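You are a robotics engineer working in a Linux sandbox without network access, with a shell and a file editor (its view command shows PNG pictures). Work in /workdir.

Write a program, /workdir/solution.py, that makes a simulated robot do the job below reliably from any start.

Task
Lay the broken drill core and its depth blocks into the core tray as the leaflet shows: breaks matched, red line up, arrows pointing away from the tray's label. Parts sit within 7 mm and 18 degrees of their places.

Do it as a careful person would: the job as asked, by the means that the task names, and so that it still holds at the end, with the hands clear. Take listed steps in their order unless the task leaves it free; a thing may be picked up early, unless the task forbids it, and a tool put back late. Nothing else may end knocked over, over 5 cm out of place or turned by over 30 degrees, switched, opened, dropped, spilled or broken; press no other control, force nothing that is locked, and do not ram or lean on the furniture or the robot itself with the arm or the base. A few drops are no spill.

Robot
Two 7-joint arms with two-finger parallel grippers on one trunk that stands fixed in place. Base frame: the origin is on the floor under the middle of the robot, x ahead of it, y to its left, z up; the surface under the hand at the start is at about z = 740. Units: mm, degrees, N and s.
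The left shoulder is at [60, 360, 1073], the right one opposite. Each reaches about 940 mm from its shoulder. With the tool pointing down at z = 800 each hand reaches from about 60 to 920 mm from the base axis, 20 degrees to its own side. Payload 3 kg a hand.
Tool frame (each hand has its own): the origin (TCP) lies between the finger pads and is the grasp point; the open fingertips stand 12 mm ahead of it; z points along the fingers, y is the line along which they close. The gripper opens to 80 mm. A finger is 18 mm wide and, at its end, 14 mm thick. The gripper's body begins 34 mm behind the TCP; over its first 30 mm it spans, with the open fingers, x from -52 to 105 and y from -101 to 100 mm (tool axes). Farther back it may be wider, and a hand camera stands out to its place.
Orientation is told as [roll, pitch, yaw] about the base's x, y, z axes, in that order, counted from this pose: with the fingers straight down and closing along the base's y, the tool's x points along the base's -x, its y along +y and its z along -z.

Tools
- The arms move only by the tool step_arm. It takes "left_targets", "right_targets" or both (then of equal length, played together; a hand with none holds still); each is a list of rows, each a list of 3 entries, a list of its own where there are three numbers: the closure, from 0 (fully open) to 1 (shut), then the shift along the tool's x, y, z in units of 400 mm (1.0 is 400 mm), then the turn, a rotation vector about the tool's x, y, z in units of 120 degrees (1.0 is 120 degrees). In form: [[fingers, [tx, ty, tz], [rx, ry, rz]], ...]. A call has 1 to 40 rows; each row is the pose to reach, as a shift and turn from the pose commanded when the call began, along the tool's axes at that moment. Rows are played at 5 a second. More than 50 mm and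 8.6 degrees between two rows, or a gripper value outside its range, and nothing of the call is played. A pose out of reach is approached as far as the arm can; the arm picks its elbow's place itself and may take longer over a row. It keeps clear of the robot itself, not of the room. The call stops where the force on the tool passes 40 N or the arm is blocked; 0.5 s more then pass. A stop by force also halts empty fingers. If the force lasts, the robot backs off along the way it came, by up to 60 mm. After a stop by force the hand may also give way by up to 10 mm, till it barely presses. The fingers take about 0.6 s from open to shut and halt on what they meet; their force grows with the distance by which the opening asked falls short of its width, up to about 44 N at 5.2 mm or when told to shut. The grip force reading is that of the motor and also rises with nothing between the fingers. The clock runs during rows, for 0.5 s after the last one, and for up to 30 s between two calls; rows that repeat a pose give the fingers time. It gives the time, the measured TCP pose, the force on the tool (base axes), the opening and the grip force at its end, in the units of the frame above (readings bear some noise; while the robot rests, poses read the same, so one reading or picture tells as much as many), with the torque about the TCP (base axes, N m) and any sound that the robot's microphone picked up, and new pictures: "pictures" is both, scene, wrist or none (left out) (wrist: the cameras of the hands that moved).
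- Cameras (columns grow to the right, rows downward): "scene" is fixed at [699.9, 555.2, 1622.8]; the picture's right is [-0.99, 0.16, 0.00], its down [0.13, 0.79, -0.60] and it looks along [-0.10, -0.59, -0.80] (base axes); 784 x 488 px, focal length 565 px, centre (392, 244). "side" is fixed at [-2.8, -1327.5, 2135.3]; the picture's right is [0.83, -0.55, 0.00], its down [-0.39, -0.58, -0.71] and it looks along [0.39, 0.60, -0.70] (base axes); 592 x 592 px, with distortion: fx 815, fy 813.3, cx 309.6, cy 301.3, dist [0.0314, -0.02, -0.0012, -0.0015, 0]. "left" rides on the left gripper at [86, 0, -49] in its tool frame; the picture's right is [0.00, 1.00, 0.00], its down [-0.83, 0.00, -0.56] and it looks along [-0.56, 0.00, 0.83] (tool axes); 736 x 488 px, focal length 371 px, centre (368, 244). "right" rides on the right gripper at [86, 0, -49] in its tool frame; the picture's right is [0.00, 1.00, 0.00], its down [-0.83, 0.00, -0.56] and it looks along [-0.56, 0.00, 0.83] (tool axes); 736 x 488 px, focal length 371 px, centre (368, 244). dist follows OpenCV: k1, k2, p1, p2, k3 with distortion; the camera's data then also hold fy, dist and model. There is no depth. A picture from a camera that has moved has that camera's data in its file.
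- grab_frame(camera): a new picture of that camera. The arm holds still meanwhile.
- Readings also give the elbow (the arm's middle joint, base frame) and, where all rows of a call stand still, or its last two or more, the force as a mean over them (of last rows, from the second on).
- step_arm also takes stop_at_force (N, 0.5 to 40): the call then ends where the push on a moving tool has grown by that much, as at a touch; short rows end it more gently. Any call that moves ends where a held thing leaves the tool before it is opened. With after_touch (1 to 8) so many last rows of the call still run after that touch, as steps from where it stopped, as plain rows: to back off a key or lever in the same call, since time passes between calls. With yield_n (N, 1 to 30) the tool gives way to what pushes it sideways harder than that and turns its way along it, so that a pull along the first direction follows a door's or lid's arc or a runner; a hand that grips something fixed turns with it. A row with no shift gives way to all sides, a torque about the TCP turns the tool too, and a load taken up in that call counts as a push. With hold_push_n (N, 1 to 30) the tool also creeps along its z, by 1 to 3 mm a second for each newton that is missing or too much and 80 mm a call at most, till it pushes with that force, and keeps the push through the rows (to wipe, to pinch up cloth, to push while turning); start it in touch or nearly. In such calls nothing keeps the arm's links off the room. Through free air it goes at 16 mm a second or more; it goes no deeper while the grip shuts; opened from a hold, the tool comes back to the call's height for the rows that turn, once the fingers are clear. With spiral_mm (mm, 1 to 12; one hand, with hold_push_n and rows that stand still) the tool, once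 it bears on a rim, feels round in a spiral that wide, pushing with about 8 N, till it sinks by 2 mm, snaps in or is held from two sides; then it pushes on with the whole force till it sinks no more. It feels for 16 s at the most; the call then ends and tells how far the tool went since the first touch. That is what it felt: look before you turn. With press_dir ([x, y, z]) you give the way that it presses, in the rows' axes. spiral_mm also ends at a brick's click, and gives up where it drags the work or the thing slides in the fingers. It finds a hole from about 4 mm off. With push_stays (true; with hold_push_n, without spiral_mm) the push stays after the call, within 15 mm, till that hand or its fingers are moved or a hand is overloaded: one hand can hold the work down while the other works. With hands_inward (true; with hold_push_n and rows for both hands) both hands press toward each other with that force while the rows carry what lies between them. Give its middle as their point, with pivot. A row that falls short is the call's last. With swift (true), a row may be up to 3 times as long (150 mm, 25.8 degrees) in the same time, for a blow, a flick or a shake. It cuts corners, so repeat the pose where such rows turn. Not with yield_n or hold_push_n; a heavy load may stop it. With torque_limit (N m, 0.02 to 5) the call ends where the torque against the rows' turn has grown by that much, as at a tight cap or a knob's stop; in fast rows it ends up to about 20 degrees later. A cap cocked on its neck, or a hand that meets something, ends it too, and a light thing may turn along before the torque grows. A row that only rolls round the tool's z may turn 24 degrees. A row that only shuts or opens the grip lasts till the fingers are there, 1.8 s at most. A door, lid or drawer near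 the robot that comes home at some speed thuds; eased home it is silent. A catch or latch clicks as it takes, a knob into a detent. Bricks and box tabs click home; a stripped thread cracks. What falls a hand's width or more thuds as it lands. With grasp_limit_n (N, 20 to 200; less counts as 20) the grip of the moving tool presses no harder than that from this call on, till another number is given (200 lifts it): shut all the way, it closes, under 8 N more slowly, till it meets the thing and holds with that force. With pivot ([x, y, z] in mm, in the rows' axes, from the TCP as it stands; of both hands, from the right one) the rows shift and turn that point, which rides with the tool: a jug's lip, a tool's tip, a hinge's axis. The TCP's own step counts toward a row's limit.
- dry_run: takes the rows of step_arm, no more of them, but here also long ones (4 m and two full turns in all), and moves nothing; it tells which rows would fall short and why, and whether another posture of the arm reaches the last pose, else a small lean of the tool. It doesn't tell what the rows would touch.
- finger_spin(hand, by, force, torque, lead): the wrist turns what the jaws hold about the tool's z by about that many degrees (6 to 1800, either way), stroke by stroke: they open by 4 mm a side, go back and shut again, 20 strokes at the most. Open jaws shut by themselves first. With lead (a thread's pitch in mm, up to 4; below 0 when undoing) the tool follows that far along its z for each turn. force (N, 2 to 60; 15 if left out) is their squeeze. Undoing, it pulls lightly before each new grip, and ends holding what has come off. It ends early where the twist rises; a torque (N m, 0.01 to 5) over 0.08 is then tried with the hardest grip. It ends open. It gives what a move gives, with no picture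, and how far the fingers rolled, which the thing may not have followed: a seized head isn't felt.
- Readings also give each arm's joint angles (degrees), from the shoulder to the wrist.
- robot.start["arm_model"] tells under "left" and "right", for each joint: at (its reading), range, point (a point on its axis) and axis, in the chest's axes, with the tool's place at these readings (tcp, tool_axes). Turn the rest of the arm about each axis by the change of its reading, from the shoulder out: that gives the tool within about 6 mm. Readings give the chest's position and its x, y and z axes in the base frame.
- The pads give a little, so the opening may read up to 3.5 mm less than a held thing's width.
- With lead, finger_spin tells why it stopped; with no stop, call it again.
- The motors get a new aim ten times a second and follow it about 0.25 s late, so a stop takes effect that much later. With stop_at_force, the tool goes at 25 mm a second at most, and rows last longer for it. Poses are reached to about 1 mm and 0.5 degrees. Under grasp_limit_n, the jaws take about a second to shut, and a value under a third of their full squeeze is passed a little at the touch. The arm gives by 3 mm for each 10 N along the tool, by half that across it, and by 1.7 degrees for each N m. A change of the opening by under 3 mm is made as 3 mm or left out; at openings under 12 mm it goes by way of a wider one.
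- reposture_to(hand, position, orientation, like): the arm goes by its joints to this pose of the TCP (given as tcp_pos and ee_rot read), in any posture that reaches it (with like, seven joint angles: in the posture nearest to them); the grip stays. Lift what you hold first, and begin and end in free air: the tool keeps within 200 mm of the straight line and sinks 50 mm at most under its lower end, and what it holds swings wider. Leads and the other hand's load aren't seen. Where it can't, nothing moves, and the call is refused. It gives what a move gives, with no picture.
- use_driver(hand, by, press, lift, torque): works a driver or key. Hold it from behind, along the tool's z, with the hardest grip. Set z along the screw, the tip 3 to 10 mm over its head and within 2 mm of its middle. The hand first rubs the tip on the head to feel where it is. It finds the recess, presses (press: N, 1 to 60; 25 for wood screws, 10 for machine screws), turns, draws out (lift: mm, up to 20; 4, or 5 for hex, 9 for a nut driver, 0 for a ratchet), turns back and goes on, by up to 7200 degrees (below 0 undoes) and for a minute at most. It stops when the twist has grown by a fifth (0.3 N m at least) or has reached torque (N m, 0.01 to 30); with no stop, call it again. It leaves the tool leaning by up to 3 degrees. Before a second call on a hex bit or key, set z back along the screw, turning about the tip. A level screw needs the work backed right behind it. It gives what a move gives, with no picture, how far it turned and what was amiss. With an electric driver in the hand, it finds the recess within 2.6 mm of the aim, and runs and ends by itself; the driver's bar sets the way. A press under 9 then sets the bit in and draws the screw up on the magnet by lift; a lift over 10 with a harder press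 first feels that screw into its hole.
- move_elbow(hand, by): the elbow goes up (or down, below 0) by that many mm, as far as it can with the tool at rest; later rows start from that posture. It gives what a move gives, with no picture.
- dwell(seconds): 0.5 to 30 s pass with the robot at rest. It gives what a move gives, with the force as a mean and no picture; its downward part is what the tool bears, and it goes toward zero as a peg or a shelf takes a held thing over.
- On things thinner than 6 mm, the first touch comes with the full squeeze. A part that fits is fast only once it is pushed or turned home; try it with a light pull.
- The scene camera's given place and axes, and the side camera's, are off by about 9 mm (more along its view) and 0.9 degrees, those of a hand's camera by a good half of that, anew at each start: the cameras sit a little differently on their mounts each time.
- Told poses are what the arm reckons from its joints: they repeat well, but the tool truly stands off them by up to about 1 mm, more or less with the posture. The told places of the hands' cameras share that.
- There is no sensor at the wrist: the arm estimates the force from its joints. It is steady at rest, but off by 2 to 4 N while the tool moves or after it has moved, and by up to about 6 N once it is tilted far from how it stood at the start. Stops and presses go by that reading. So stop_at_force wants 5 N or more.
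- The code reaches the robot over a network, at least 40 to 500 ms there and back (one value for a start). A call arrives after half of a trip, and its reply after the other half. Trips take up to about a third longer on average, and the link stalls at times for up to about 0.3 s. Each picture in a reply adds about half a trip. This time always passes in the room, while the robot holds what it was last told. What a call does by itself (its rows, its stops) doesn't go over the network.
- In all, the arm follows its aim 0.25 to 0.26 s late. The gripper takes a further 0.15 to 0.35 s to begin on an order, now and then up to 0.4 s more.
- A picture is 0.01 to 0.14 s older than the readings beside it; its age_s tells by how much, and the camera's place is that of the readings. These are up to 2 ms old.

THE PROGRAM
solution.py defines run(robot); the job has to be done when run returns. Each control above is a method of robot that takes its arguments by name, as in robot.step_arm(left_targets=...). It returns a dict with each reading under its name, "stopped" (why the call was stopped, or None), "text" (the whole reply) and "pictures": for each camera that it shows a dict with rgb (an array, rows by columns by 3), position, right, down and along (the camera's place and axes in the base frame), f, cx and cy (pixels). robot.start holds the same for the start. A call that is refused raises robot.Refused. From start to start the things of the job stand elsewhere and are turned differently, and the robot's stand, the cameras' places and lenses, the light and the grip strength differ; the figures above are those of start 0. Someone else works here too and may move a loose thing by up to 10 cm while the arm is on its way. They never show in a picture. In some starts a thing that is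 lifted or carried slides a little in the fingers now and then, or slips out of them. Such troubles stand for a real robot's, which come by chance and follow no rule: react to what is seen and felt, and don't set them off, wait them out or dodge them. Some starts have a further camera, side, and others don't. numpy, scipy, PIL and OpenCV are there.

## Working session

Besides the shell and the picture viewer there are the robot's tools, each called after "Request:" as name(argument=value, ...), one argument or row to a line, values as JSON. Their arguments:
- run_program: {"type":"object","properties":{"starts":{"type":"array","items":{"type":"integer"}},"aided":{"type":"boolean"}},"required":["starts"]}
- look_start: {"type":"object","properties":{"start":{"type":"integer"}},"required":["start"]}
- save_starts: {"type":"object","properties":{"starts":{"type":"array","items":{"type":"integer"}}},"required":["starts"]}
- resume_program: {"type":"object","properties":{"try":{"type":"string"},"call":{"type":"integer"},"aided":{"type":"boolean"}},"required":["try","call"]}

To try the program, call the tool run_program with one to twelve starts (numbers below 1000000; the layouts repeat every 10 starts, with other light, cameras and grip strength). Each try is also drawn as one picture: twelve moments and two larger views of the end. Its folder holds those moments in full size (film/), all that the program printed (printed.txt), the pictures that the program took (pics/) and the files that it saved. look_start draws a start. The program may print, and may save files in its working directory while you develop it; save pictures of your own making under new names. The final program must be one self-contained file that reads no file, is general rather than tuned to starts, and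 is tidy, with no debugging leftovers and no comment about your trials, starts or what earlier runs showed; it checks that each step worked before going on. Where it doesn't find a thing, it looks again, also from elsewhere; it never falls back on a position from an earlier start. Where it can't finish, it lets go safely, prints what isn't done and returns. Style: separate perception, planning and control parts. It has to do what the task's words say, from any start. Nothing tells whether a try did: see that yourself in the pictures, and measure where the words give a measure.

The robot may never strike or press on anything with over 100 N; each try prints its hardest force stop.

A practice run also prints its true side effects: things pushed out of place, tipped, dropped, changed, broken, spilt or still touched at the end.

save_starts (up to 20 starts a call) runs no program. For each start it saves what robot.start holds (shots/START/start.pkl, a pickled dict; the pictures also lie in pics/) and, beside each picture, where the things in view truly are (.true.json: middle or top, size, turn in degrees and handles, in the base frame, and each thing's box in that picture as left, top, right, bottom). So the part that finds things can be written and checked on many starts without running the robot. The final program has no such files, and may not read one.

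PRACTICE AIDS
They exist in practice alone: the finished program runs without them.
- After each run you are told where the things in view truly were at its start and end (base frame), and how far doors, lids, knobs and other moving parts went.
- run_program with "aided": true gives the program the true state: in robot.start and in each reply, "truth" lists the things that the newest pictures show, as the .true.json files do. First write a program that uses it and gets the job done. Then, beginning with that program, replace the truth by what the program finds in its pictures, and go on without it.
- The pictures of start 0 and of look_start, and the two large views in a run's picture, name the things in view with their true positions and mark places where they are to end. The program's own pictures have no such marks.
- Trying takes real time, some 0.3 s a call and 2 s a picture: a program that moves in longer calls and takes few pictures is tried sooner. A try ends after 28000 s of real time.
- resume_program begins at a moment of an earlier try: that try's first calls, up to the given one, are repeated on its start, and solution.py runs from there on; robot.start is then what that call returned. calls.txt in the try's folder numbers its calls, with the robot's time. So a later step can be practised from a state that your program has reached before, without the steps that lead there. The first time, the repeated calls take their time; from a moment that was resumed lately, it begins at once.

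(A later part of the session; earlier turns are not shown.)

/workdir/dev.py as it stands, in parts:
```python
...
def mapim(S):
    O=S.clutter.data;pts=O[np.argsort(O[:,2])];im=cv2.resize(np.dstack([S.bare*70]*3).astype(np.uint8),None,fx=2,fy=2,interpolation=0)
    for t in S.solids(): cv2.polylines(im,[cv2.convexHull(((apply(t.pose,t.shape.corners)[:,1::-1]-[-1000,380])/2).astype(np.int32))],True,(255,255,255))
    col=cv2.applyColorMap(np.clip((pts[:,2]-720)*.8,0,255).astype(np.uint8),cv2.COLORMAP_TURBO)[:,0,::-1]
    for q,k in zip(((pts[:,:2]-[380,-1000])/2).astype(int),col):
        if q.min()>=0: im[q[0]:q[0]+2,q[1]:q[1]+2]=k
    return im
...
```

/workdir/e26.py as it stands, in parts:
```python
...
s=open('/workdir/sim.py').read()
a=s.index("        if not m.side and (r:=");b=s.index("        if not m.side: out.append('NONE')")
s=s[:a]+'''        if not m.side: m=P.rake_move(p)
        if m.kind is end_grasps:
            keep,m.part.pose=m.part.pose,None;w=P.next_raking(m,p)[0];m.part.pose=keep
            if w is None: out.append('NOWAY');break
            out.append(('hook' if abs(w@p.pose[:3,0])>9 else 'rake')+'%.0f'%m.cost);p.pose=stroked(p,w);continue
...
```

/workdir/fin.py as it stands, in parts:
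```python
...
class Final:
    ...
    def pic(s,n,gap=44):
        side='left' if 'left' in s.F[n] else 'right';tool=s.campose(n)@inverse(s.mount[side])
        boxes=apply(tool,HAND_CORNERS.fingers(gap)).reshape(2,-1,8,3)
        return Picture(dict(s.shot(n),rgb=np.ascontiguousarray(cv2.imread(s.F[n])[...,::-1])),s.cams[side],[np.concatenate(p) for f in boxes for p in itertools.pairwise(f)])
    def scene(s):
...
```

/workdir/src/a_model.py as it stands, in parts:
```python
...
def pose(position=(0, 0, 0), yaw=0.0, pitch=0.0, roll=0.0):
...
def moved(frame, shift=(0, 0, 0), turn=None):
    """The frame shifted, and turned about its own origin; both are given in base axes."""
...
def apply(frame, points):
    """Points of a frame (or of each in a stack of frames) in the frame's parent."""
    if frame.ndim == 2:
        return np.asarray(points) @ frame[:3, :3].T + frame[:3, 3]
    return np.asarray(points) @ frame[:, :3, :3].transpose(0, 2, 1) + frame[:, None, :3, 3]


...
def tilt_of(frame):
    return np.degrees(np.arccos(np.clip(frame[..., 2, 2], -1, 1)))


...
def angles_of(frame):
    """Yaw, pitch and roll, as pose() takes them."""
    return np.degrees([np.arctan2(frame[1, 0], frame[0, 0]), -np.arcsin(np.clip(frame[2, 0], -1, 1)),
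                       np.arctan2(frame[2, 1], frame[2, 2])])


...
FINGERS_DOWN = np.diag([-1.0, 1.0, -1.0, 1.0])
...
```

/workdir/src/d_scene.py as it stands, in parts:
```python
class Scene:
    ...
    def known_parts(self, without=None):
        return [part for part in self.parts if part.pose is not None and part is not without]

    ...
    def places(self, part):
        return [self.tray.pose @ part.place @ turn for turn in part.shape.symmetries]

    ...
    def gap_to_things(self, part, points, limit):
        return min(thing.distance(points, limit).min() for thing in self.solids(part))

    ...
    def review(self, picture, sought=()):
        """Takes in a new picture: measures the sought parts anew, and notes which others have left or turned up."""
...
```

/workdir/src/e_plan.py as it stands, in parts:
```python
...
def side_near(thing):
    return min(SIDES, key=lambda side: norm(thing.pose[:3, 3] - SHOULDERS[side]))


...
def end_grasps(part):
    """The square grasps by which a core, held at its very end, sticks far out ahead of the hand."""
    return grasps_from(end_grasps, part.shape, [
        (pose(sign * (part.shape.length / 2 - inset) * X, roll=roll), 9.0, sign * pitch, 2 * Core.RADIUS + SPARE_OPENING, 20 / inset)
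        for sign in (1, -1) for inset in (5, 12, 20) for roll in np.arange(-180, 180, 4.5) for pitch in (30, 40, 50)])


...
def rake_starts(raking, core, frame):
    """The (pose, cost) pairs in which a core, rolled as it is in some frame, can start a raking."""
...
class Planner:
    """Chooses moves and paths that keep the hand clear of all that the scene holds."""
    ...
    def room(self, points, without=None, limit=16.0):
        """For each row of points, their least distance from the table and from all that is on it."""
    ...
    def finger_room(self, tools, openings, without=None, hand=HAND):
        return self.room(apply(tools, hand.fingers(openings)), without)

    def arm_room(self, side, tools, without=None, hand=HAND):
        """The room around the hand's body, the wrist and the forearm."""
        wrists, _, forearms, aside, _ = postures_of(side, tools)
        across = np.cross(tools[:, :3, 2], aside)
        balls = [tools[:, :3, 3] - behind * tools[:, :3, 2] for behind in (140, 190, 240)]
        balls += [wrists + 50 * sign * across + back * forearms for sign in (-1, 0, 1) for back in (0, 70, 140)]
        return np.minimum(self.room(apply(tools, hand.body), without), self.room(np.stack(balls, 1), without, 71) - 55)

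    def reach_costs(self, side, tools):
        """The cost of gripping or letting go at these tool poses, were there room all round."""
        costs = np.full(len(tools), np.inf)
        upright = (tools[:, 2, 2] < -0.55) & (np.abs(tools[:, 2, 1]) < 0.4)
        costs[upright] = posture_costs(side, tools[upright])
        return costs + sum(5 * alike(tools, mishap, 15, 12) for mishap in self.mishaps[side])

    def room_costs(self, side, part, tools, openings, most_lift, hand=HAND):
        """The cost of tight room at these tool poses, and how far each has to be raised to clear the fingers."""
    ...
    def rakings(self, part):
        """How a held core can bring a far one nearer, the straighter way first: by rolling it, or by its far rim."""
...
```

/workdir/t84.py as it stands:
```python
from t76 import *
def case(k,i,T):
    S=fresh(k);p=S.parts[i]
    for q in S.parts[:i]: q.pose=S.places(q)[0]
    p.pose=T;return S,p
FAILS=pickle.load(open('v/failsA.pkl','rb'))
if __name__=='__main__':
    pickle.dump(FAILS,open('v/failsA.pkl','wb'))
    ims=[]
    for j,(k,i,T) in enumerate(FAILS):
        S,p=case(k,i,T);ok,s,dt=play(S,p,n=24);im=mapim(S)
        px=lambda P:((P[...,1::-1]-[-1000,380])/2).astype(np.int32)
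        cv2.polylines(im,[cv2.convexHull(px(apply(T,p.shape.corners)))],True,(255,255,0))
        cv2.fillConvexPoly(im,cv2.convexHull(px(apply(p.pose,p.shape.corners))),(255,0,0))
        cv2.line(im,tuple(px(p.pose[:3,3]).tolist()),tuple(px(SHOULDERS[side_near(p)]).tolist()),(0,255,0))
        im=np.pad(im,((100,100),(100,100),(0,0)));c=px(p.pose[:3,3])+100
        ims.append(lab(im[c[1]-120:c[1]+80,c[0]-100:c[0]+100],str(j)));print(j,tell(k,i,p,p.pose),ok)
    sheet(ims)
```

```bash
cd /workdir && grep -v "measure\|tray True" runs/058_start107/log.txt | cut -c1-200 | head -120; cat t86.py; cat t88.py
```

```text
  0     0   SEARCHED yellow depth block True
  0     0   SEARCHED short laterite piece True
  0     0   SEARCHED long laterite piece True
  0     0   SEARCHED short sandstone piece True
  0     0   SEARCHED long sandstone piece True
  0     0   SEARCHED green depth block True
  0     0   SEARCHED long marl piece True
 18   377    FOUND short marl piece [ 957.3 -566.8  757.9][-36.8   0.  112.7] 
 18   377   SEARCHED short marl piece True
 18   377   SEARCHED long limestone piece True
 18   377   SEARCHED short limestone piece True
 18   377   SEARCHED red depth block True
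 18   377   SEARCHED short basalt piece True
 18   377   SEARCHED long basalt piece True
 18   377   SEARCHED short granite piece True
 18   377   SEARCHED long granite piece True
 18   377   SEARCHED white depth block True
 18   377 LAY short marl piece [ 957.3 -566.8  757.9][-36.8   0.  112.7]
 18   377   SEARCHED short marl piece True
 18   377   plan NO MOVE
 18   377   plan long limestone piece right 3.6 squar open 44 lift 0.0 REST [ 552.  -144.   757.9][ 0. -0.  0.] 1.1s
 22   390    grip r 0 gap 35.5 [ 632.6 -525.8  775.4] yaw 89 tilt 1 lean -1 F [ 1.   0.4 -0.3]
 26   398    hold [-1.7 -0.5  0.9][0.5 0.3 1. ] 
 29   405    grip r 44 gap 43.5 [ 552.7 -144.1  766.6] yaw -0 tilt 1 lean -1 F [-0.8 -0.4  2. ]
 32   408   SEARCHED short marl piece True
 32   408   plan NO MOVE
 32   408   plan long limestone piece right 7.9 end_g open 44 lift 0.0 REST [ 923.6 -533.8  803.1][147.  -14.    0.2] 0.0s
 36   416    grip r 0 gap 35.8 [ 581.4 -144.1  763.7] yaw -4 tilt 40 lean -5 F [-1.7 -0.7  1.3]
 42   429   plan NO MOVE
 45   439    feel [ 882.1 -547.5  812.2] yaw 144 tilt 27 lean -4 aim [array([ 901.8, -520. ,  812.8]), array([ 881.6, -547.3,  808.7])] F [-1.2 -0.6  0.8]
 49   449   plan NO MOVE
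 53   459    hold [-1.1  0.3  2.6][-0.2  3.  -2.5] 
 55   464    grip r 44 gap 43.8 [ 581.8 -144.5  763. ] yaw -2 tilt 37 lean -2 F [-1.1 -1.1 -1. ]
 57   466   SEARCHED short marl piece True
 57   466   plan NO MOVE
 57   466   plan NO MOVE
 57   466 INSPECT
 62   473   SEARCHED short marl piece True
 62   473   plan NO MOVE
 62   473   plan NO MOVE
 62   473 INSPECT
 66   480   SEARCHED short marl piece True
 66   480   plan NO MOVE
 66   480   plan NO MOVE
 66   480 INSPECT
 71   487 LAY short marl piece [ 947.4 -580.   757.9][-36.8   0.  163.6]
 71   487   SEARCHED short marl piece True
 71   487   plan NO MOVE
 71   487   plan NO MOVE
 71   487 INSPECT
 76   495   SEARCHED short marl piece True
 76   495   plan NO MOVE
 76   495   plan NO MOVE
 76   495 INSPECT
 80   501   SEARCHED short marl piece True
 80   501   plan NO MOVE
 80   501   plan NO MOVE
 80   501 INSPECT
 84   508 INSPECT
 88   514 LAY short marl piece [ 947.4 -580.   757.9][-36.8   0.  163.6]
 88   514   SEARCHED short marl piece True
 88   514   plan NO MOVE
 88   514   plan NO MOVE
 88   514 INSPECT
 93   522   SEARCHED short marl piece True
 93   522   plan NO MOVE
 93   522   plan NO MOVE
 93   522 INSPECT
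 98   530   SEARCHED short marl piece True
 98   530   plan NO MOVE
 98   530   plan NO MOVE
 98   530 INSPECT
102   536 LAY short marl piece [ 947.4 -580.   757.9][-36.8   0.  163.6]
102   536   SEARCHED short marl piece True
102   536   plan NO MOVE
102   536   plan NO MOVE
102   536 INSPECT
106   542   SEARCHED short marl piece True
106   542   plan NO MOVE
106   542   plan NO MOVE
106   542 INSPECT
110   549   SEARCHED short marl piece True
110   549   plan NO MOVE
110   549   plan NO MOVE
110   549 INSPECT
114   555 INSPECT
118   561 LAY short marl piece [ 947.4 -580.   757.9][-36.8   0.  163.6]
118   561   SEARCHED short marl piece True
118   561   plan NO MOVE
118   561   plan NO MOVE
118   561 INSPECT
123   568   SEARCHED short marl piece True
123   568   plan NO MOVE
123   568   plan NO MOVE
123   568 INSPECT
127   575   SEARCHED short marl piece True
127   575   plan NO MOVE
127   575   plan NO MOVE
127   575 INSPECT
131   581 LAY short marl piece [ 947.4 -580.   757.9][-36.8   0.  163.6]
131   581   SEARCHED short marl piece True
131   581   plan NO MOVE
131   581   plan NO MOVE
131   581 INSPECT
135   588   SEARCHED short marl piece True
135   588   plan NO MOVE
135   588   plan NO MOVE
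135   588 INSPECT
139   594   SEARCHED short marl piece True
139   594   plan NO MOVE
139   594   plan NO MOVE
139   594 INSPECT
143   600 INSPECT
150   614 END real 419s cpu 48s 261 MB worst seen [625.8 179.9] max q5 41.7
from t84 import *
for j,(k,i,T) in list(enumerate(FAILS+[(7,7,pose((953,-567,758.5),-37,0,70))]))[int(sys.argv[1])::2]:
    S,p=case(k,i,T);print(j,tell(k,i,p,T),*play(S,p,n=24)[:2],flush=True)
from t84 import *
from fin import Final
def dbg(S,p):
    P=Planner(S);side=side_near(p)
    for r in P.rakes(p):
        if r.shape.length<70: continue
        g=end_grasps(r)
        for way,starts in P.rakings(p,r):
            if abs(way@p.pose[:3,0])<9: continue
            tools=np.concatenate([s@g.tools for s,_ in starts]);c=P.reach_costs(side,tools);ok=c<np.inf
            print(' ',r.name,'reach',ok.sum(),'%.0f'%c.min(),ok.any() and ('finger %.0f'%P.finger_room(tools[ok],44.,r).max(),'arm %.0f'%P.arm_room(side,tools[ok],r).max(),'body %.0f'%P.room(apply(tools[ok],HAND.body),r).max()))
for j,(k,i,T) in list(enumerate(FAILS+[(7,7,pose((953,-567,758.5),-37,0,70))])):
    if j in(3,9,10,14,18): S,p=case(k,i,T);print(j,tell(k,i,p,T));dbg(S,p)
F=Final('055_start107');S=F.scene()
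for p in S.parts[:7]: p.pose=S.places(p)[0]
p=S.parts[7];S.review(F.pic(156),[p]);print(p.pose[:3,3],angles_of(p.pose));dbg(S,p);cv2.imwrite('v/a.png',mapim(S)[...,::-1]);print(play(S,p,n=24))
```

```bash
cd /workdir && cat t84.py; cat fin.py; cat > t89.py <<'EOF'
from t84 import *
from fin import Final
F=Final('055_start107');S=F.scene()
for p in S.parts[:7]: p.pose=S.places(p)[0]
p=S.parts[7];S.review(F.pic(156),[p]);print(p.pose[:3,3],angles_of(p.pose))
import pickle
P=Planner(S);side=side_near(p)
for rk in P.rakings(p):
    print(rk)
    for r in S.known_parts(p):
        if not r.can_roll or r.shape.length<70: continue
        g=end_grasps(r)
        starts=rake_starts(rk,r.shape,r.pose)
        tools=np.concatenate([s@g.tools for s,_ in starts]);c=P.reach_costs(side,tools);ok=c<np.inf
        if ok.any():
            rc,_=P.room_costs(side,r,tools[ok],np.full(ok.sum(),44.),6)
            print(' ',r.name,r.shape.length,'n',len(g.tools),'reach',ok.sum(),'%.0f'%c.min(),'room ok',np.isfinite(rc).sum(),'finger %.0f'%P.finger_room(tools[ok],44.,r).max(),'arm %.0f'%P.arm_room(side,tools[ok],r).max())
            G=np.tile(g.tools,(len(starts),1,1))[ok]
            for t,gg,cc,r2 in sorted(zip(tools[ok],G,c[ok],rc),key=lambda a:a[2])[:3]:
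                print('     ',t[:3,3].round(),tilt_of(t@FINGERS_DOWN).round(),gg[:3,3].round(1),gg[0,2].round(2),cc.round(1),r2)
        else: print(' ',r.name,r.shape.length,'no reach')
cv2.imwrite('v/a.png',mapim(S)[...,::-1])
EOF
python t89.py
```

```text
from t76 import *
def case(k,i,T):
    S=fresh(k);p=S.parts[i]
    for q in S.parts[:i]: q.pose=S.places(q)[0]
    p.pose=T;return S,p
FAILS=pickle.load(open('v/failsA.pkl','rb'))
if __name__=='__main__':
    pickle.dump(FAILS,open('v/failsA.pkl','wb'))
    ims=[]
    for j,(k,i,T) in enumerate(FAILS):
        S,p=case(k,i,T);ok,s,dt=play(S,p,n=24);im=mapim(S)
        px=lambda P:((P[...,1::-1]-[-1000,380])/2).astype(np.int32)
        cv2.polylines(im,[cv2.convexHull(px(apply(T,p.shape.corners)))],True,(255,255,0))
        cv2.fillConvexPoly(im,cv2.convexHull(px(apply(p.pose,p.shape.corners))),(255,0,0))
        cv2.line(im,tuple(px(p.pose[:3,3]).tolist()),tuple(px(SHOULDERS[side_near(p)]).tolist()),(0,255,0))
        im=np.pad(im,((100,100),(100,100),(0,0)));c=px(p.pose[:3,3])+100
        ims.append(lab(im[c[1]-120:c[1]+80,c[0]-100:c[0]+100],str(j)));print(j,tell(k,i,p,p.pose),ok)
    sheet(ims)
# offline replay of a final-build run's pictures
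from dev import *
import json
class Final:
    def __init__(s,name):
        s.dir=glob.glob(f'/workdir/runs/{name}*')[0]
        calls=[int(l.split()[0]) for l in open(s.dir+'/calls.txt') if 'grab_frame' in l]
        files=[f for f in sorted(glob.glob(s.dir+'/pics/*.png'),key=lambda f:int(os.path.basename(f).split('_')[0])) if '/000_' not in f]
        s.F=dict(zip(calls,files));s.calls=calls;s.cams={k:Camera() for k in SIDES}
        s.mount={k:inverse(tool_pose((440,y,1230),0,-14))@s.campose(calls[i]) for k,y,i in(('left',335,0),('right',-115,3))}
    def shot(s,n): return json.load(open(s.F[n][:-3]+'json'))
    def campose(s,n):
        j=s.shot(n);T=pose(j['position']);T[:3,:3]=np.transpose([j['right'],j['down'],j['along']]);return T
    def pic(s,n,gap=44):
        side='left' if 'left' in s.F[n] else 'right';tool=s.campose(n)@inverse(s.mount[side])
        boxes=apply(tool,HAND_CORNERS.fingers(gap)).reshape(2,-1,8,3)
        return Picture(dict(s.shot(n),rgb=np.ascontiguousarray(cv2.imread(s.F[n])[...,::-1])),s.cams[side],[np.concatenate(p) for f in boxes for p in itertools.pairwise(f)])
    def scene(s):
        f=s.dir+'/survey.pkl';S=Scene()
        if not os.path.exists(f):
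            P=[s.pic(n,80) for n in s.calls[:23]];high,low=P[:9],P[9:];cams=list(s.cams.values())
            for c in cams: c.table_colour=usual_table_colour([v for v in high if v.camera is c],S.height)
            S.find_tray(high);S.calibrate(low,cams)
            for p in P: p.locate();S.note_bare_table(p)
            S.find_outline();S.leaflet=find_leaflet(high[::3]+low,S.tray.pose);S.find_racks(high[::3]+low);S.find_parts(high[::3]+low)
            S.find_clutter(zip(high[::3],high[1::3],high[2::3]),P)
            pickle.dump((S.tray.pose,[r.pose for r in S.racks],[p.pose for p in S.parts],S.bare,S.clutter.data,S.leaflet.shape.prisms[0].ends,S.leaflet.pose,{k:c.__dict__ for k,c in s.cams.items()}),open(f,'wb'))
        S.tray.pose,racks,parts,S.bare,cl,ends,lp,cams=pickle.load(open(f,'rb'))
        S.height=S.tray.pose[2,3];S.racks=[Thing(RACK,r) for r in racks];S.clutter=cKDTree(cl);S.leaflet=Thing(leaflet_stand(ends),lp);S.find_outline()
        for p,T in zip(S.parts,parts): p.pose=T
        for k in SIDES: s.cams[k].__dict__.update(cams[k])
        return STraceback (most recent call last):
  File "/workdir/t89.py", line 5, in <module>
    p=S.parts[7];S.review(F.pic(156),[p]);print(p.pose[:3,3],angles_of(p.pose))
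                 ~~~~~~~~^^^^^^^^^^^^^^^^
  File "/workdir/src/d_scene.py", line 250, in review
    self.measure(picture, part)
    ~~~~~~~~~~~~^^^^^^^^^^^^^^^
  File "/workdir/src/d_scene.py", line 230, in measure
    found = max(self.weighed(views, part, self.fit_lying(views, part, part.pose)),
                                          ~~~~~~~~~~~~~~^^^^^^^^^^^^^^^^^^^^^^^^
  File "/workdir/src/d_scene.py", line 148, in fit_lying
    rest, rolls = part.shape.rests_near(frame)[0], isinstance(part.shape, Core)
                  ~~~~~~~~~~~~~~~~~~~~~^^^^^^^
  File "/workdir/src/a_model.py", line 188, in rests_near
    turns = np.degrees(np.arccos(np.clip([rest[2, :3] @ frame[2, :3] for rest in self.rests], -1, 1)))
                                                        ~~~~~^^^^^^^
TypeError: 'NoneType' object is not subscriptable
```

```bash
cd /workdir && cat src/d_scene.py; cat t76.py
```

```text
class Scene:
    """What is known of the table and of the things on it."""
    DOUBTFUL, FAIR, SURE, BEYOND_DOUBT, LIKELIER = 0.22, 0.35, 0.5, 0.8, 1.12

    def __init__(self):
        self.parts = [Part(name, shape, pose((x, y, TRAY_FLOOR - shape.low[2])))
                      for y, row in LEAFLET for name, x, shape in row]
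        self.tray, self.racks = Thing(TRAY), []
        self.height = TABLE_HEIGHT
        self.bare, self.outline = np.zeros(GROUND.shape[:2], bool), None
        self.leaflet, self.clutter = None, cKDTree(np.empty((0, 3)))

    def boards(self):
        return [] if self.tray.pose is None else [self.tray, Thing(LABEL, self.tray.pose)] + self.racks

    def known_parts(self, without=None):
        return [part for part in self.parts if part.pose is not None and part is not without]

    def parts_shown(self, picture, spot, radius):
        """The parts around a spot that a picture shows whole."""
        return [part for part in self.known_parts()
                if norm(part.pose[:3, 3] - spot) < radius and picture.shows(apply(part.pose, part.shape.corners)).all()]

    def things(self, without=None):
        return self.boards() + self.known_parts(without)

    def solids(self, without=None):
        return self.things(without) + ([self.leaflet] if self.leaflet else [])

    def places(self, part):
        return [self.tray.pose @ part.place @ turn for turn in part.shape.symmetries]

    def misfit(self, part, frame=None):
        """How far a part is, or would be at some pose, off its place, in mm and in degrees."""
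        frame = part.pose if frame is None else frame
        if frame is None:
            return np.inf, np.inf
        steps = inverse(np.array(self.places(part))) @ frame
        return norm(steps[0, :3, 3]), norm(turn_of(steps)).min()

    def find_tray(self, pictures):
        """Finds the tray roughly, and its label's end by the colour."""
        label = grid(np.arange(-182, -164, 3), np.arange(-60, 61, 10), [5]).reshape(-1, 3)
        pale = [picture.share("pale") for picture in pictures]
        self.tray.pose = max(next(board_guesses(pictures, TRAY, self.height), [])[::2], default=None,
                             key=lambda guess: seen_share(pictures, pale, apply(guess, label)).mean())
        return self.tray.pose is not None

    def calibrate(self, pictures, cameras):
        """Fits the tray's pose and the cameras' mounts together; at first without the channels, which look alike."""
        found = Fit(self.tray.pose, 0.0, 0)
        for _ in range(3):
            for shape, reaches in ((PLAIN_TRAY, (40, 30, 22, 16, 12)), (TRAY, (8, 6, 5, 3, 2, 1, 1))):
                found = fit(pictures, shape, moved(found.pose, (TABLE_HEIGHT - found.pose[2, 3]) * Z), (), reaches,
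                            (20, 20, 4, 0.05, 0.05, 5), cameras=cameras)
            if found.score > self.BEYOND_DOUBT:
                break
        self.tray.pose, self.height = found.pose, found.pose[2, 3]
        return found.score > 0.7

    def fit_board(self, pictures, shape, guess):
        views = sorted(pictures, key=lambda picture: -picture.shows(apply(guess, shape.corners)).sum())[:4]
        return fit(views, shape, guess, self.known_parts(), (7, 5, 3, 2, 1.5), (10, 10, 0.3, 0.05, 0.05, 4))

    def measure_tray(self, picture):
        """Refines the tray's pose from close by."""
        found = fit([picture], TRAY, self.tray.pose, self.known_parts(), (4, 2, 1, 1), (0.5, 2, 0.1, 0.02, 0.02, 0.3))
        if found.score > self.FAIR:
            self.tray.pose = moved(found.pose, (self.height - found.pose[2, 3]) * Z)

    def find_racks(self, pictures):
        fits = [max((self.fit_board(pictures, RACK, guess) for guess in guesses[:2]), key=score_of)
                for guesses in board_guesses(pictures, RACK, self.height)]
        self.racks = [Thing(RACK, found.pose) for found in fits if found.score > 0.25]

    def follow_rack(self, picture, rack):
        """Finds a rack anew where a picture shows that it has been shoved aside."""
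        found = self.fit_board([picture], RACK, rack.pose)
        if found.count > 80 and found.score < self.SURE:
            shifts = grid(*[np.arange(-24, 25, 12)] * 2, [0]).reshape(-1, 3)
            found = max((self.fit_board([picture], RACK, moved(rack.pose, shift)) for shift in shifts), key=score_of)
            if found.count > 80 and found.score > self.BEYOND_DOUBT:
                rack.pose = found.pose

    def find_clutter(self, triples, pictures):
        """Maps all else that stands up from the table as a cloud of points, with the room under it taken as solid."""
        def unexplained(points):
            points = points[(points[:, 2] > self.height + 25) & ~vacant(pictures, points)]
            for thing in self.solids():
                points = points[thing.distance(points, 30) > 25]
            return points

        known = [apply(thing.pose, thing.shape.corners) for thing in self.solids()]
        cloud = unexplained(np.concatenate([stereo_points(*order, known) for first, middle, last in triples
                                            for order in ((first, last, middle), (middle, last, first))]))
        cloud = thinned(cloud[cKDTree(cloud).query_ball_point(cloud, 10, return_length=True) >= 10], 4)
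        beneath = thinned(np.concatenate([cloud - drop * Z for drop in range(8, 400, 8)]), 8)
        self.clutter = cKDTree(np.concatenate([cloud, unexplained(beneath)]))

    def note_bare_table(self, picture):
        points = GROUND + self.height * Z
        steep = unit(picture.eye - points)[..., 2] > 0.5
        self.bare |= steep & (sample(picture.open * picture.share("table"), picture.project(points)) > 0.7)

    def find_outline(self):
        """The table's outline: the hull of the bare patches that hang together with the tray."""
        points = GROUND + self.height * Z
        tray = self.tray.distance(points, 10) < 5
        top = ndimage.binary_opening(self.bare, iterations=2) | tray
        labels = ndimage.label(ndimage.binary_dilation(top, iterations=6))[0]
        self.outline = cv2.convexHull(np.float32(points[top & (labels == labels[tray][0]), :2]))

    def gap_to_edge(self, frame):
        return cv2.pointPolygonTest(self.outline, frame[:2, 3].tolist(), True)

    def over_table(self, frame):
        rows, columns = np.abs(GROUND[:, 0, 0] - frame[0, 3]) < 22, np.abs(GROUND[0, :, 1] - frame[1, 3]) < 22
        foot = np.array([[*frame[:2, 3], self.height]])
        return self.bare[rows][:, columns].any() or any(board.distance(foot, 60)[0] < 60 for board in self.boards())

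    def floor_under(self, frame):
        """How high above the table the channels lie at a place; 0 off the tray and the racks."""
        return max((TRAY_FLOOR if board is self.tray else RACK_FLOOR for board in [self.tray] + self.racks
                    if (np.abs(local(board.pose, frame[:3, 3]))[:2] < board.shape.high[:2]).all()), default=0.0)

    def gap_to_things(self, part, points, limit):
        return min(thing.distance(points, limit).min() for thing in self.solids(part))

    def plausible(self, pictures, part, frame):
        """Whether a pose puts a part on the table, in no other thing's room and nowhere seen to be empty."""
        body = apply(frame, 0.6 * part.shape.skin)
        return (self.over_table(frame) and 0 < body[:, 2].min() - self.height < 60
                and self.gap_to_things(part, body, 1) > 0
                and all(seen_through(picture, part.shape, frame) < 0.3 for picture in pictures))

    def let_down(self, shape, frame, eye):
        """A level pose, slid along the line of sight until the shape bears on the table, a rack or the tray."""
        ray, floor = (eye - frame[:3, 3]) / (eye[2] - frame[2, 3]), self.height + self.floor_under(frame)
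        skin = apply(frame, shape.skin)
        shifts = (floor - apply(frame, shape.corners)[:, 2].min() + np.arange(16)[:, None]) * ray
        depths = -np.min([board.distance(skin + shifts[:, None], 1) for board in self.boards()], axis=(0, 2))
        return moved(frame, shifts[np.argmax(depths < 1.5)])

    def fit_lying(self, views, part, frame):
        """Fits a part near a pose, given that it lies level."""
        rest, rolls = part.shape.rests_near(frame)[0], isinstance(part.shape, Core)
        yaw, _, roll = angles_of(frame @ inverse(rest))
        level = pose(frame[:3, 3], yaw, 0, roll * rolls) @ moved(rest, -rest[:3, 3])
        found = fit_part(views, part.shape, self.let_down(part.shape, level, views[0].eye), self.things(part),
                         slack=(8, 8, 0.05, 15 if rolls else 0.2, 0.2, 15), axes=pose(yaw=yaw))
        return found._replace(score=found.score * self.LIKELIER)

    def weighed(self, views, part, found):
        """A fit with its score weighed by how usual its pose is, and by whether the part's print confirms it."""
        frame = found.pose
        if isinstance(part.shape, Core):
            oddness = mark_hidden(views, frame) + abs(frame[2, 0])
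        else:
            oddness = 2 * ((frame[2, 2] < 0.95) - max(print_seen(view, part.shape, frame) for view in views))
        oddness -= 2 * np.less(self.misfit(part, frame), (5, 12)).all()
        return found._replace(score=found.score / self.LIKELIER ** oddness)

    def best_fit(self, pictures, views, part, guesses):
        """The best plausible fit of a part to some of the pictures, from any of some rough poses.

        Where a part has room to lie level, it is unlikely to hang above that in much the same attitude.
        """
        fits, size = [], norm(part.shape.high)
        for guess in guesses:
            free = fit_part(views, part.shape, guess, self.things(part))
            if free.score > 0.1:
                lying = self.fit_lying(views, part, free.pose)
                rise = free.pose[2, 3] - lying.pose[2, 3]
                if rise < 3 and alike(free.pose, lying.pose, 15, np.degrees(7 / size)):
                    free = free._replace(pose=lying.pose)
                elif alike(free.pose, lying.pose, 60, np.degrees(max(rise, 7) / size)):
                    afloat = self.gap_to_things(part, apply(lying.pose, part.shape.skin), 1) > -4
                    free = free._replace(score=free.score / self.LIKELIER ** (4 * afloat))
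                fits += [lying, free]
        return max((self.weighed(views, part, found) for found in fits if self.plausible(pictures, part, found.pose)),
                   key=score_of, default=NO_FIT)

    def bedded_poses(self, views, part, spot):
        """Rough poses along the tray's channel at a spot. There a part's outline may run into its neighbours'."""
        y = TRAY_PITCH * round(local(self.tray.pose, spot)[1] / TRAY_PITCH)
        for x, yaw in itertools.product(range(-144, 145, 8), (0, 180)):
            frame = self.tray.pose @ pose((x, y, part.place[2, 3]), yaw)
            if overlap(views, part.shape, frame) @ [-0.5, 1] > 0 and self.plausible(views, part, frame):
                yield match_mark(views, part.shape, frame) if isinstance(part.shape, Core) else frame

    def sighting(self, pictures, part, spot):
        """The best fit of a part to the patch of colour at a spot."""
        def best_of(attitudes):
            return self.best_fit(pictures, views, part, rough_poses(views, part.shape, spot, attitudes))

        found, views = NO_FIT, None
        for _ in range(2):
            spot = np.r_[spot[:2], self.height + 20]
            if views != (views := best_views(pictures, part.shape, spot)):
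                found = best_of(part.shape.outlines)
                if found.score < self.BEYOND_DOUBT and self.floor_under(pose(spot)) == TRAY_FLOOR:
                    bedded = self.best_fit(pictures, views, part, self.bedded_poses(views, part, spot))
                    found = max(found, bedded, key=score_of)
                if found.score < self.SURE * self.LIKELIER:
                    found = max(found, best_of(part.shape.stands), key=score_of)
                if found.score < self.BEYOND_DOUBT and self.gap_to_things(part, spot[None], 35) < 35:
                    found = max(found, best_of(part.shape.leanings), key=score_of)
            if found.score > self.DOUBTFUL:
                spot = found.pose[:3, 3]
        return found

    def find_parts(self, pictures):
        """Looks for all parts that have no known pose. Doubtful sightings are kept as clues."""
        missing = [part for part in self.parts if part.pose is None and not part.held]
        sightings = [(self.sighting(pictures, part, spot), part) for part in missing
                     for spot in spots_like(pictures, part.shape, self.height) if self.over_table(pose(spot))]
        for found, part in sorted(sightings, key=lambda pair: -pair[0].score):
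            if part.pose is None and found.score > self.DOUBTFUL and self.plausible([], part, found.pose):
                if found.score > self.SURE:
                    part.pose = found.pose
                    self.clutter = cKDTree(self.clutter.data[part.distance(self.clutter.data, 30) > 25])
                elif not any(alike(clue, found.pose, 30, 180) for clue in part.clues):
                    part.clues.append(found.pose)

    def measure(self, picture, part):
        """Fits a part anew near its known pose, or notes that it isn't there."""
        views = [picture]
        found = max(self.weighed(views, part, self.fit_lying(views, part, part.pose)),
                    self.best_fit(views, views, part, [part.pose]), key=score_of)
        if found.score < self.BEYOND_DOUBT:
            found = max(found, self.sighting(views, part, part.pose[:3, 3]), key=score_of)
        frames = found.pose @ np.array(part.shape.symmetries)
        frame = frames[norm(turn_of(inverse(part.pose) @ frames)).argmin()]
        if found.score > (self.DOUBTFUL if alike(frame, part.pose, 4, 8) else self.FAIR):
            part.pose = frame
        else:
            part.lose()

    def review(self, picture, sought=()):
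        """Takes in a new picture: measures the sought parts anew, and notes which others have left or turned up."""
        self.note_bare_table(picture)
        for rack in self.racks:
            self.follow_rack(picture, rack)
        for part in self.known_parts():
            if part not in sought and seen_through(picture, part.shape, part.pose) > 0.4:
                part.lose()
        for part in sought:
            self.measure(picture, part)
        self.find_parts([picture])

    def measure_grasp(self, picture, part, tool, grasp):
        """The tool's pose in the frame of the part that it holds, as the picture shows it."""
        slack = (4, 0.4, 4, 6 if isinstance(part.shape, Core) else 1, 8, 1)
        best = Fit(tool @ inverse(grasp), self.FAIR, 0)
        for z, x, pitch in [(0, 0, 0), *itertools.product((4, 13, 22), (0, -10, 10), (0, -15, 15))]:
            guess = tool @ pose((x, 0, z), 0, pitch) @ inverse(grasp)
            best = max(best, fit([picture], part.shape, guess, slack=slack, axes=tool), key=score_of)
            if best.score > 0.7:
                break
        return inverse(best.pose) @ tool
# far pieces shifted and turned, offline
from sim import *
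def cases(seed,reps):
    rng=np.random.default_rng(seed)
    for k in range(10):
        S0=fresh(k)
        D=[min(norm(p.pose[:3,3]-s) for s in SHOULDERS.values()) for p in S0.parts]
        idx=[i for i,p in enumerate(S0.parts) if D[i]>840 and not S0.floor_under(p.pose)]
        for i in idx*reps:
            S=fresh(k);p=S.parts[i]
            for q in S.parts[:i]: q.pose=S.places(q)[0]
            for _ in range(200):
                a=rng.uniform(0,2*np.pi);w=rng.uniform(50,100)*np.array([np.cos(a),np.sin(a),0])
                right=np.cross(p.pose[:3,0],Z)
                T=moved(p.pose@pose(roll=18*round(np.degrees(w@right/18)/18)),w,rng.uniform(-50,50)*Z)
                if S.gap_to_edge(T)>30 and all(S.gap_to_things(p,apply(moved(T,-f*w),p.shape.skin),5)>1 and Planner(S).room(apply(moved(T,-f*w+9*Z),p.shape.skin)[None],p)[0]>0 for f in (0,.3,.6)): break
            else: continue
            p.pose=T;yield k,i,S,p
def tell(k,i,p,T):
    s=SHOULDERS[min(SIDES,key=lambda s:norm(T[:3,3]-SHOULDERS[s]))];o=unit((T[:3,3]-s)*(1,1,0))
    return '%d %2d %-12s %s %s d%.0f off%.0f'%(k,i,p.name[:12],T[:2,3].round(),angles_of(T).round()[::2],norm(T[:3,3]-s),np.degrees(np.arccos(abs(o@T[:3,0]))))
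if __name__=='__main__':
    n=bad=0;fails=[]
    for k,i,S,p in cases(int(sys.argv[1]),int(sys.argv[2])):
        T=p.pose;n+=1
        if min(norm(T[:3,3]-s) for s in SHOULDERS.values())<860: continue
        ok,s,dt=play(S,p,n=24);bad+=not ok
        print(tell(k,i,p,T),'OK' if ok else 'FAIL',s,'%.0fs'%dt,flush=True)
        if not ok: fails.append((k,i,T))
    print('bad',bad,'of',n);pickle.dump(fails,open('v/fails%s.pkl'%sys.argv[1],'wb'))
```

```bash
cd /workdir && sed -i 's/^p=S.parts\[7\];S.review.*/p=S.parts[7];p.pose=pose((957.3,-566.8,757.9),-36.8,0,112.7)/' t89.py && python t89.py
```

```text
Raking(way=array([-20.37, -27.22,   0.  ]), spot=array([ 952.69, -552.73,  775.9 ]), heading=array([ 0.97, -0.22, -0.  ]), slope=14)
  long laterite piece 83.0 n 2880 reach 776 1 room ok 314 finger 16 arm 16
      [ 891. -518.  818.] 20.0 [36.5  1.4  5.7] -0.5 0.7 0.3976087455254883
      [ 891. -518.  818.] 20.0 [36.5  1.4  5.7] -0.5 0.7 0.3976087455254883
      [ 882. -563.  818.] 20.0 [36.5 -1.4  5.7] -0.5 0.8 inf
  long sandstone piece 86.5 n 2880 reach 817 1 room ok 340 finger 16 arm 16
      [ 879. -539.  819.] 16.0 [38.2  0.   5.9] -0.5 0.6 inf
      [ 888. -515.  819.] 18.0 [38.2  0.9  5.8] -0.5 0.6 0.03730187109435771
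      [ 888. -515.  819.] 18.0 [38.2  0.9  5.8] -0.5 0.6 0.03730187109435771
  long marl piece 84.2 n 2880 reach 791 1 room ok 332 finger 16 arm 16
      [ 880. -557.  818.] 20.0 [-37.1   1.4   5.7] 0.5 0.7 inf
      [ 880. -558.  818.] 18.0 [-37.1   0.9   5.8] 0.5 0.7 inf
      [ 882. -560.  818.] 20.0 [37.1 -1.4  5.7] -0.5 0.8 inf
  long limestone piece 80.5 n 2880 reach 731 1 room ok 308 finger 16 arm 16
      [ 884. -557.  817.] 22.0 [-35.2   1.8   5.6] 0.5 0.8 inf
      [ 884. -557.  817.] 20.0 [-35.2   1.4   5.7] 0.5 0.9 inf
      [ 895. -517.  817.] 22.0 [35.2  1.8  5.6] -0.5 0.9 1.3829716825207963
  long basalt piece 76.4 n 2880 reach 683 1 room ok 280 finger 16 arm 16
      [ 887. -555.  816.] 24.0 [-33.2   1.8   5.6] 0.5 1.0 inf
      [ 890. -535.  816.] 26.0 [-33.2   0.    6. ] 0.64 1.1 inf
      [ 897. -536.  815.] 26.0 [-26.2   0.    6. ] 0.64 1.1 inf
  long granite piece 76.6 n 2880 reach 613 1 room ok 238 finger 16 arm 16
      [ 891. -538.  816.] 26.0 [-33.3   0.    6. ] 0.64 1.1 inf
      [ 890. -539.  816.] 26.0 [33.3  0.   6. ] -0.64 1.1 inf
      [ 889. -560.  816.] 26.0 [-33.3   0.    6. ] 0.64 1.1 inf
```

```bash
cd /workdir && cat >> t89.py <<'EOF'
im=mapim(S)
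px=lambda P:((P[...,1::-1]-[-1000,380])/2).astype(np.int32)
cv2.fillConvexPoly(im,cv2.convexHull(px(apply(p.pose,p.shape.corners))),(255,0,0))
c=px(p.pose[:3,3]);im=im[max(c[1]-160,0):c[1]+60,max(c[0]-120,0):c[0]+160]
cv2.imwrite('v/a.png',cv2.resize(im[...,::-1],None,fx=3,fy=3,interpolation=cv2.INTER_NEAREST))
along=-p.pose[:3,0]
for d in (0,10,20,34,51,68):
    sk=apply(moved(p.pose,d*along),p.shape.skin)+4*Z
    print(d,P.room(sk[None],p),S.gap_to_things(p,sk,30),S.clutter.query(sk)[0].min())
EOF
python t89.py | tail -6; ls runs/055_start107/pics | head -5; ls runs/055_start107/film
```

```text
0 [4.12] 30.0 41.11082146871075
10 [4.12] 30.0 31.226527051869372
20 [4.12] 30.0 21.449763206386532
34 [-1.33] 30.0 8.665288884655972
51 [-6.21] 30.0 3.793170316977185
68 [-8.14] 30.0 1.8618772302741684
000_left.json
000_left.png
000_right.json
000_right.png
000_scene.json
00_0s.png
01_25s.png
02_61s.png
03_87s.png
04_167s.png
05_211s.png
06_300s.png
07_383s.png
08_533s.png
09_665s.png
10_870s.png
11_920s.png
```

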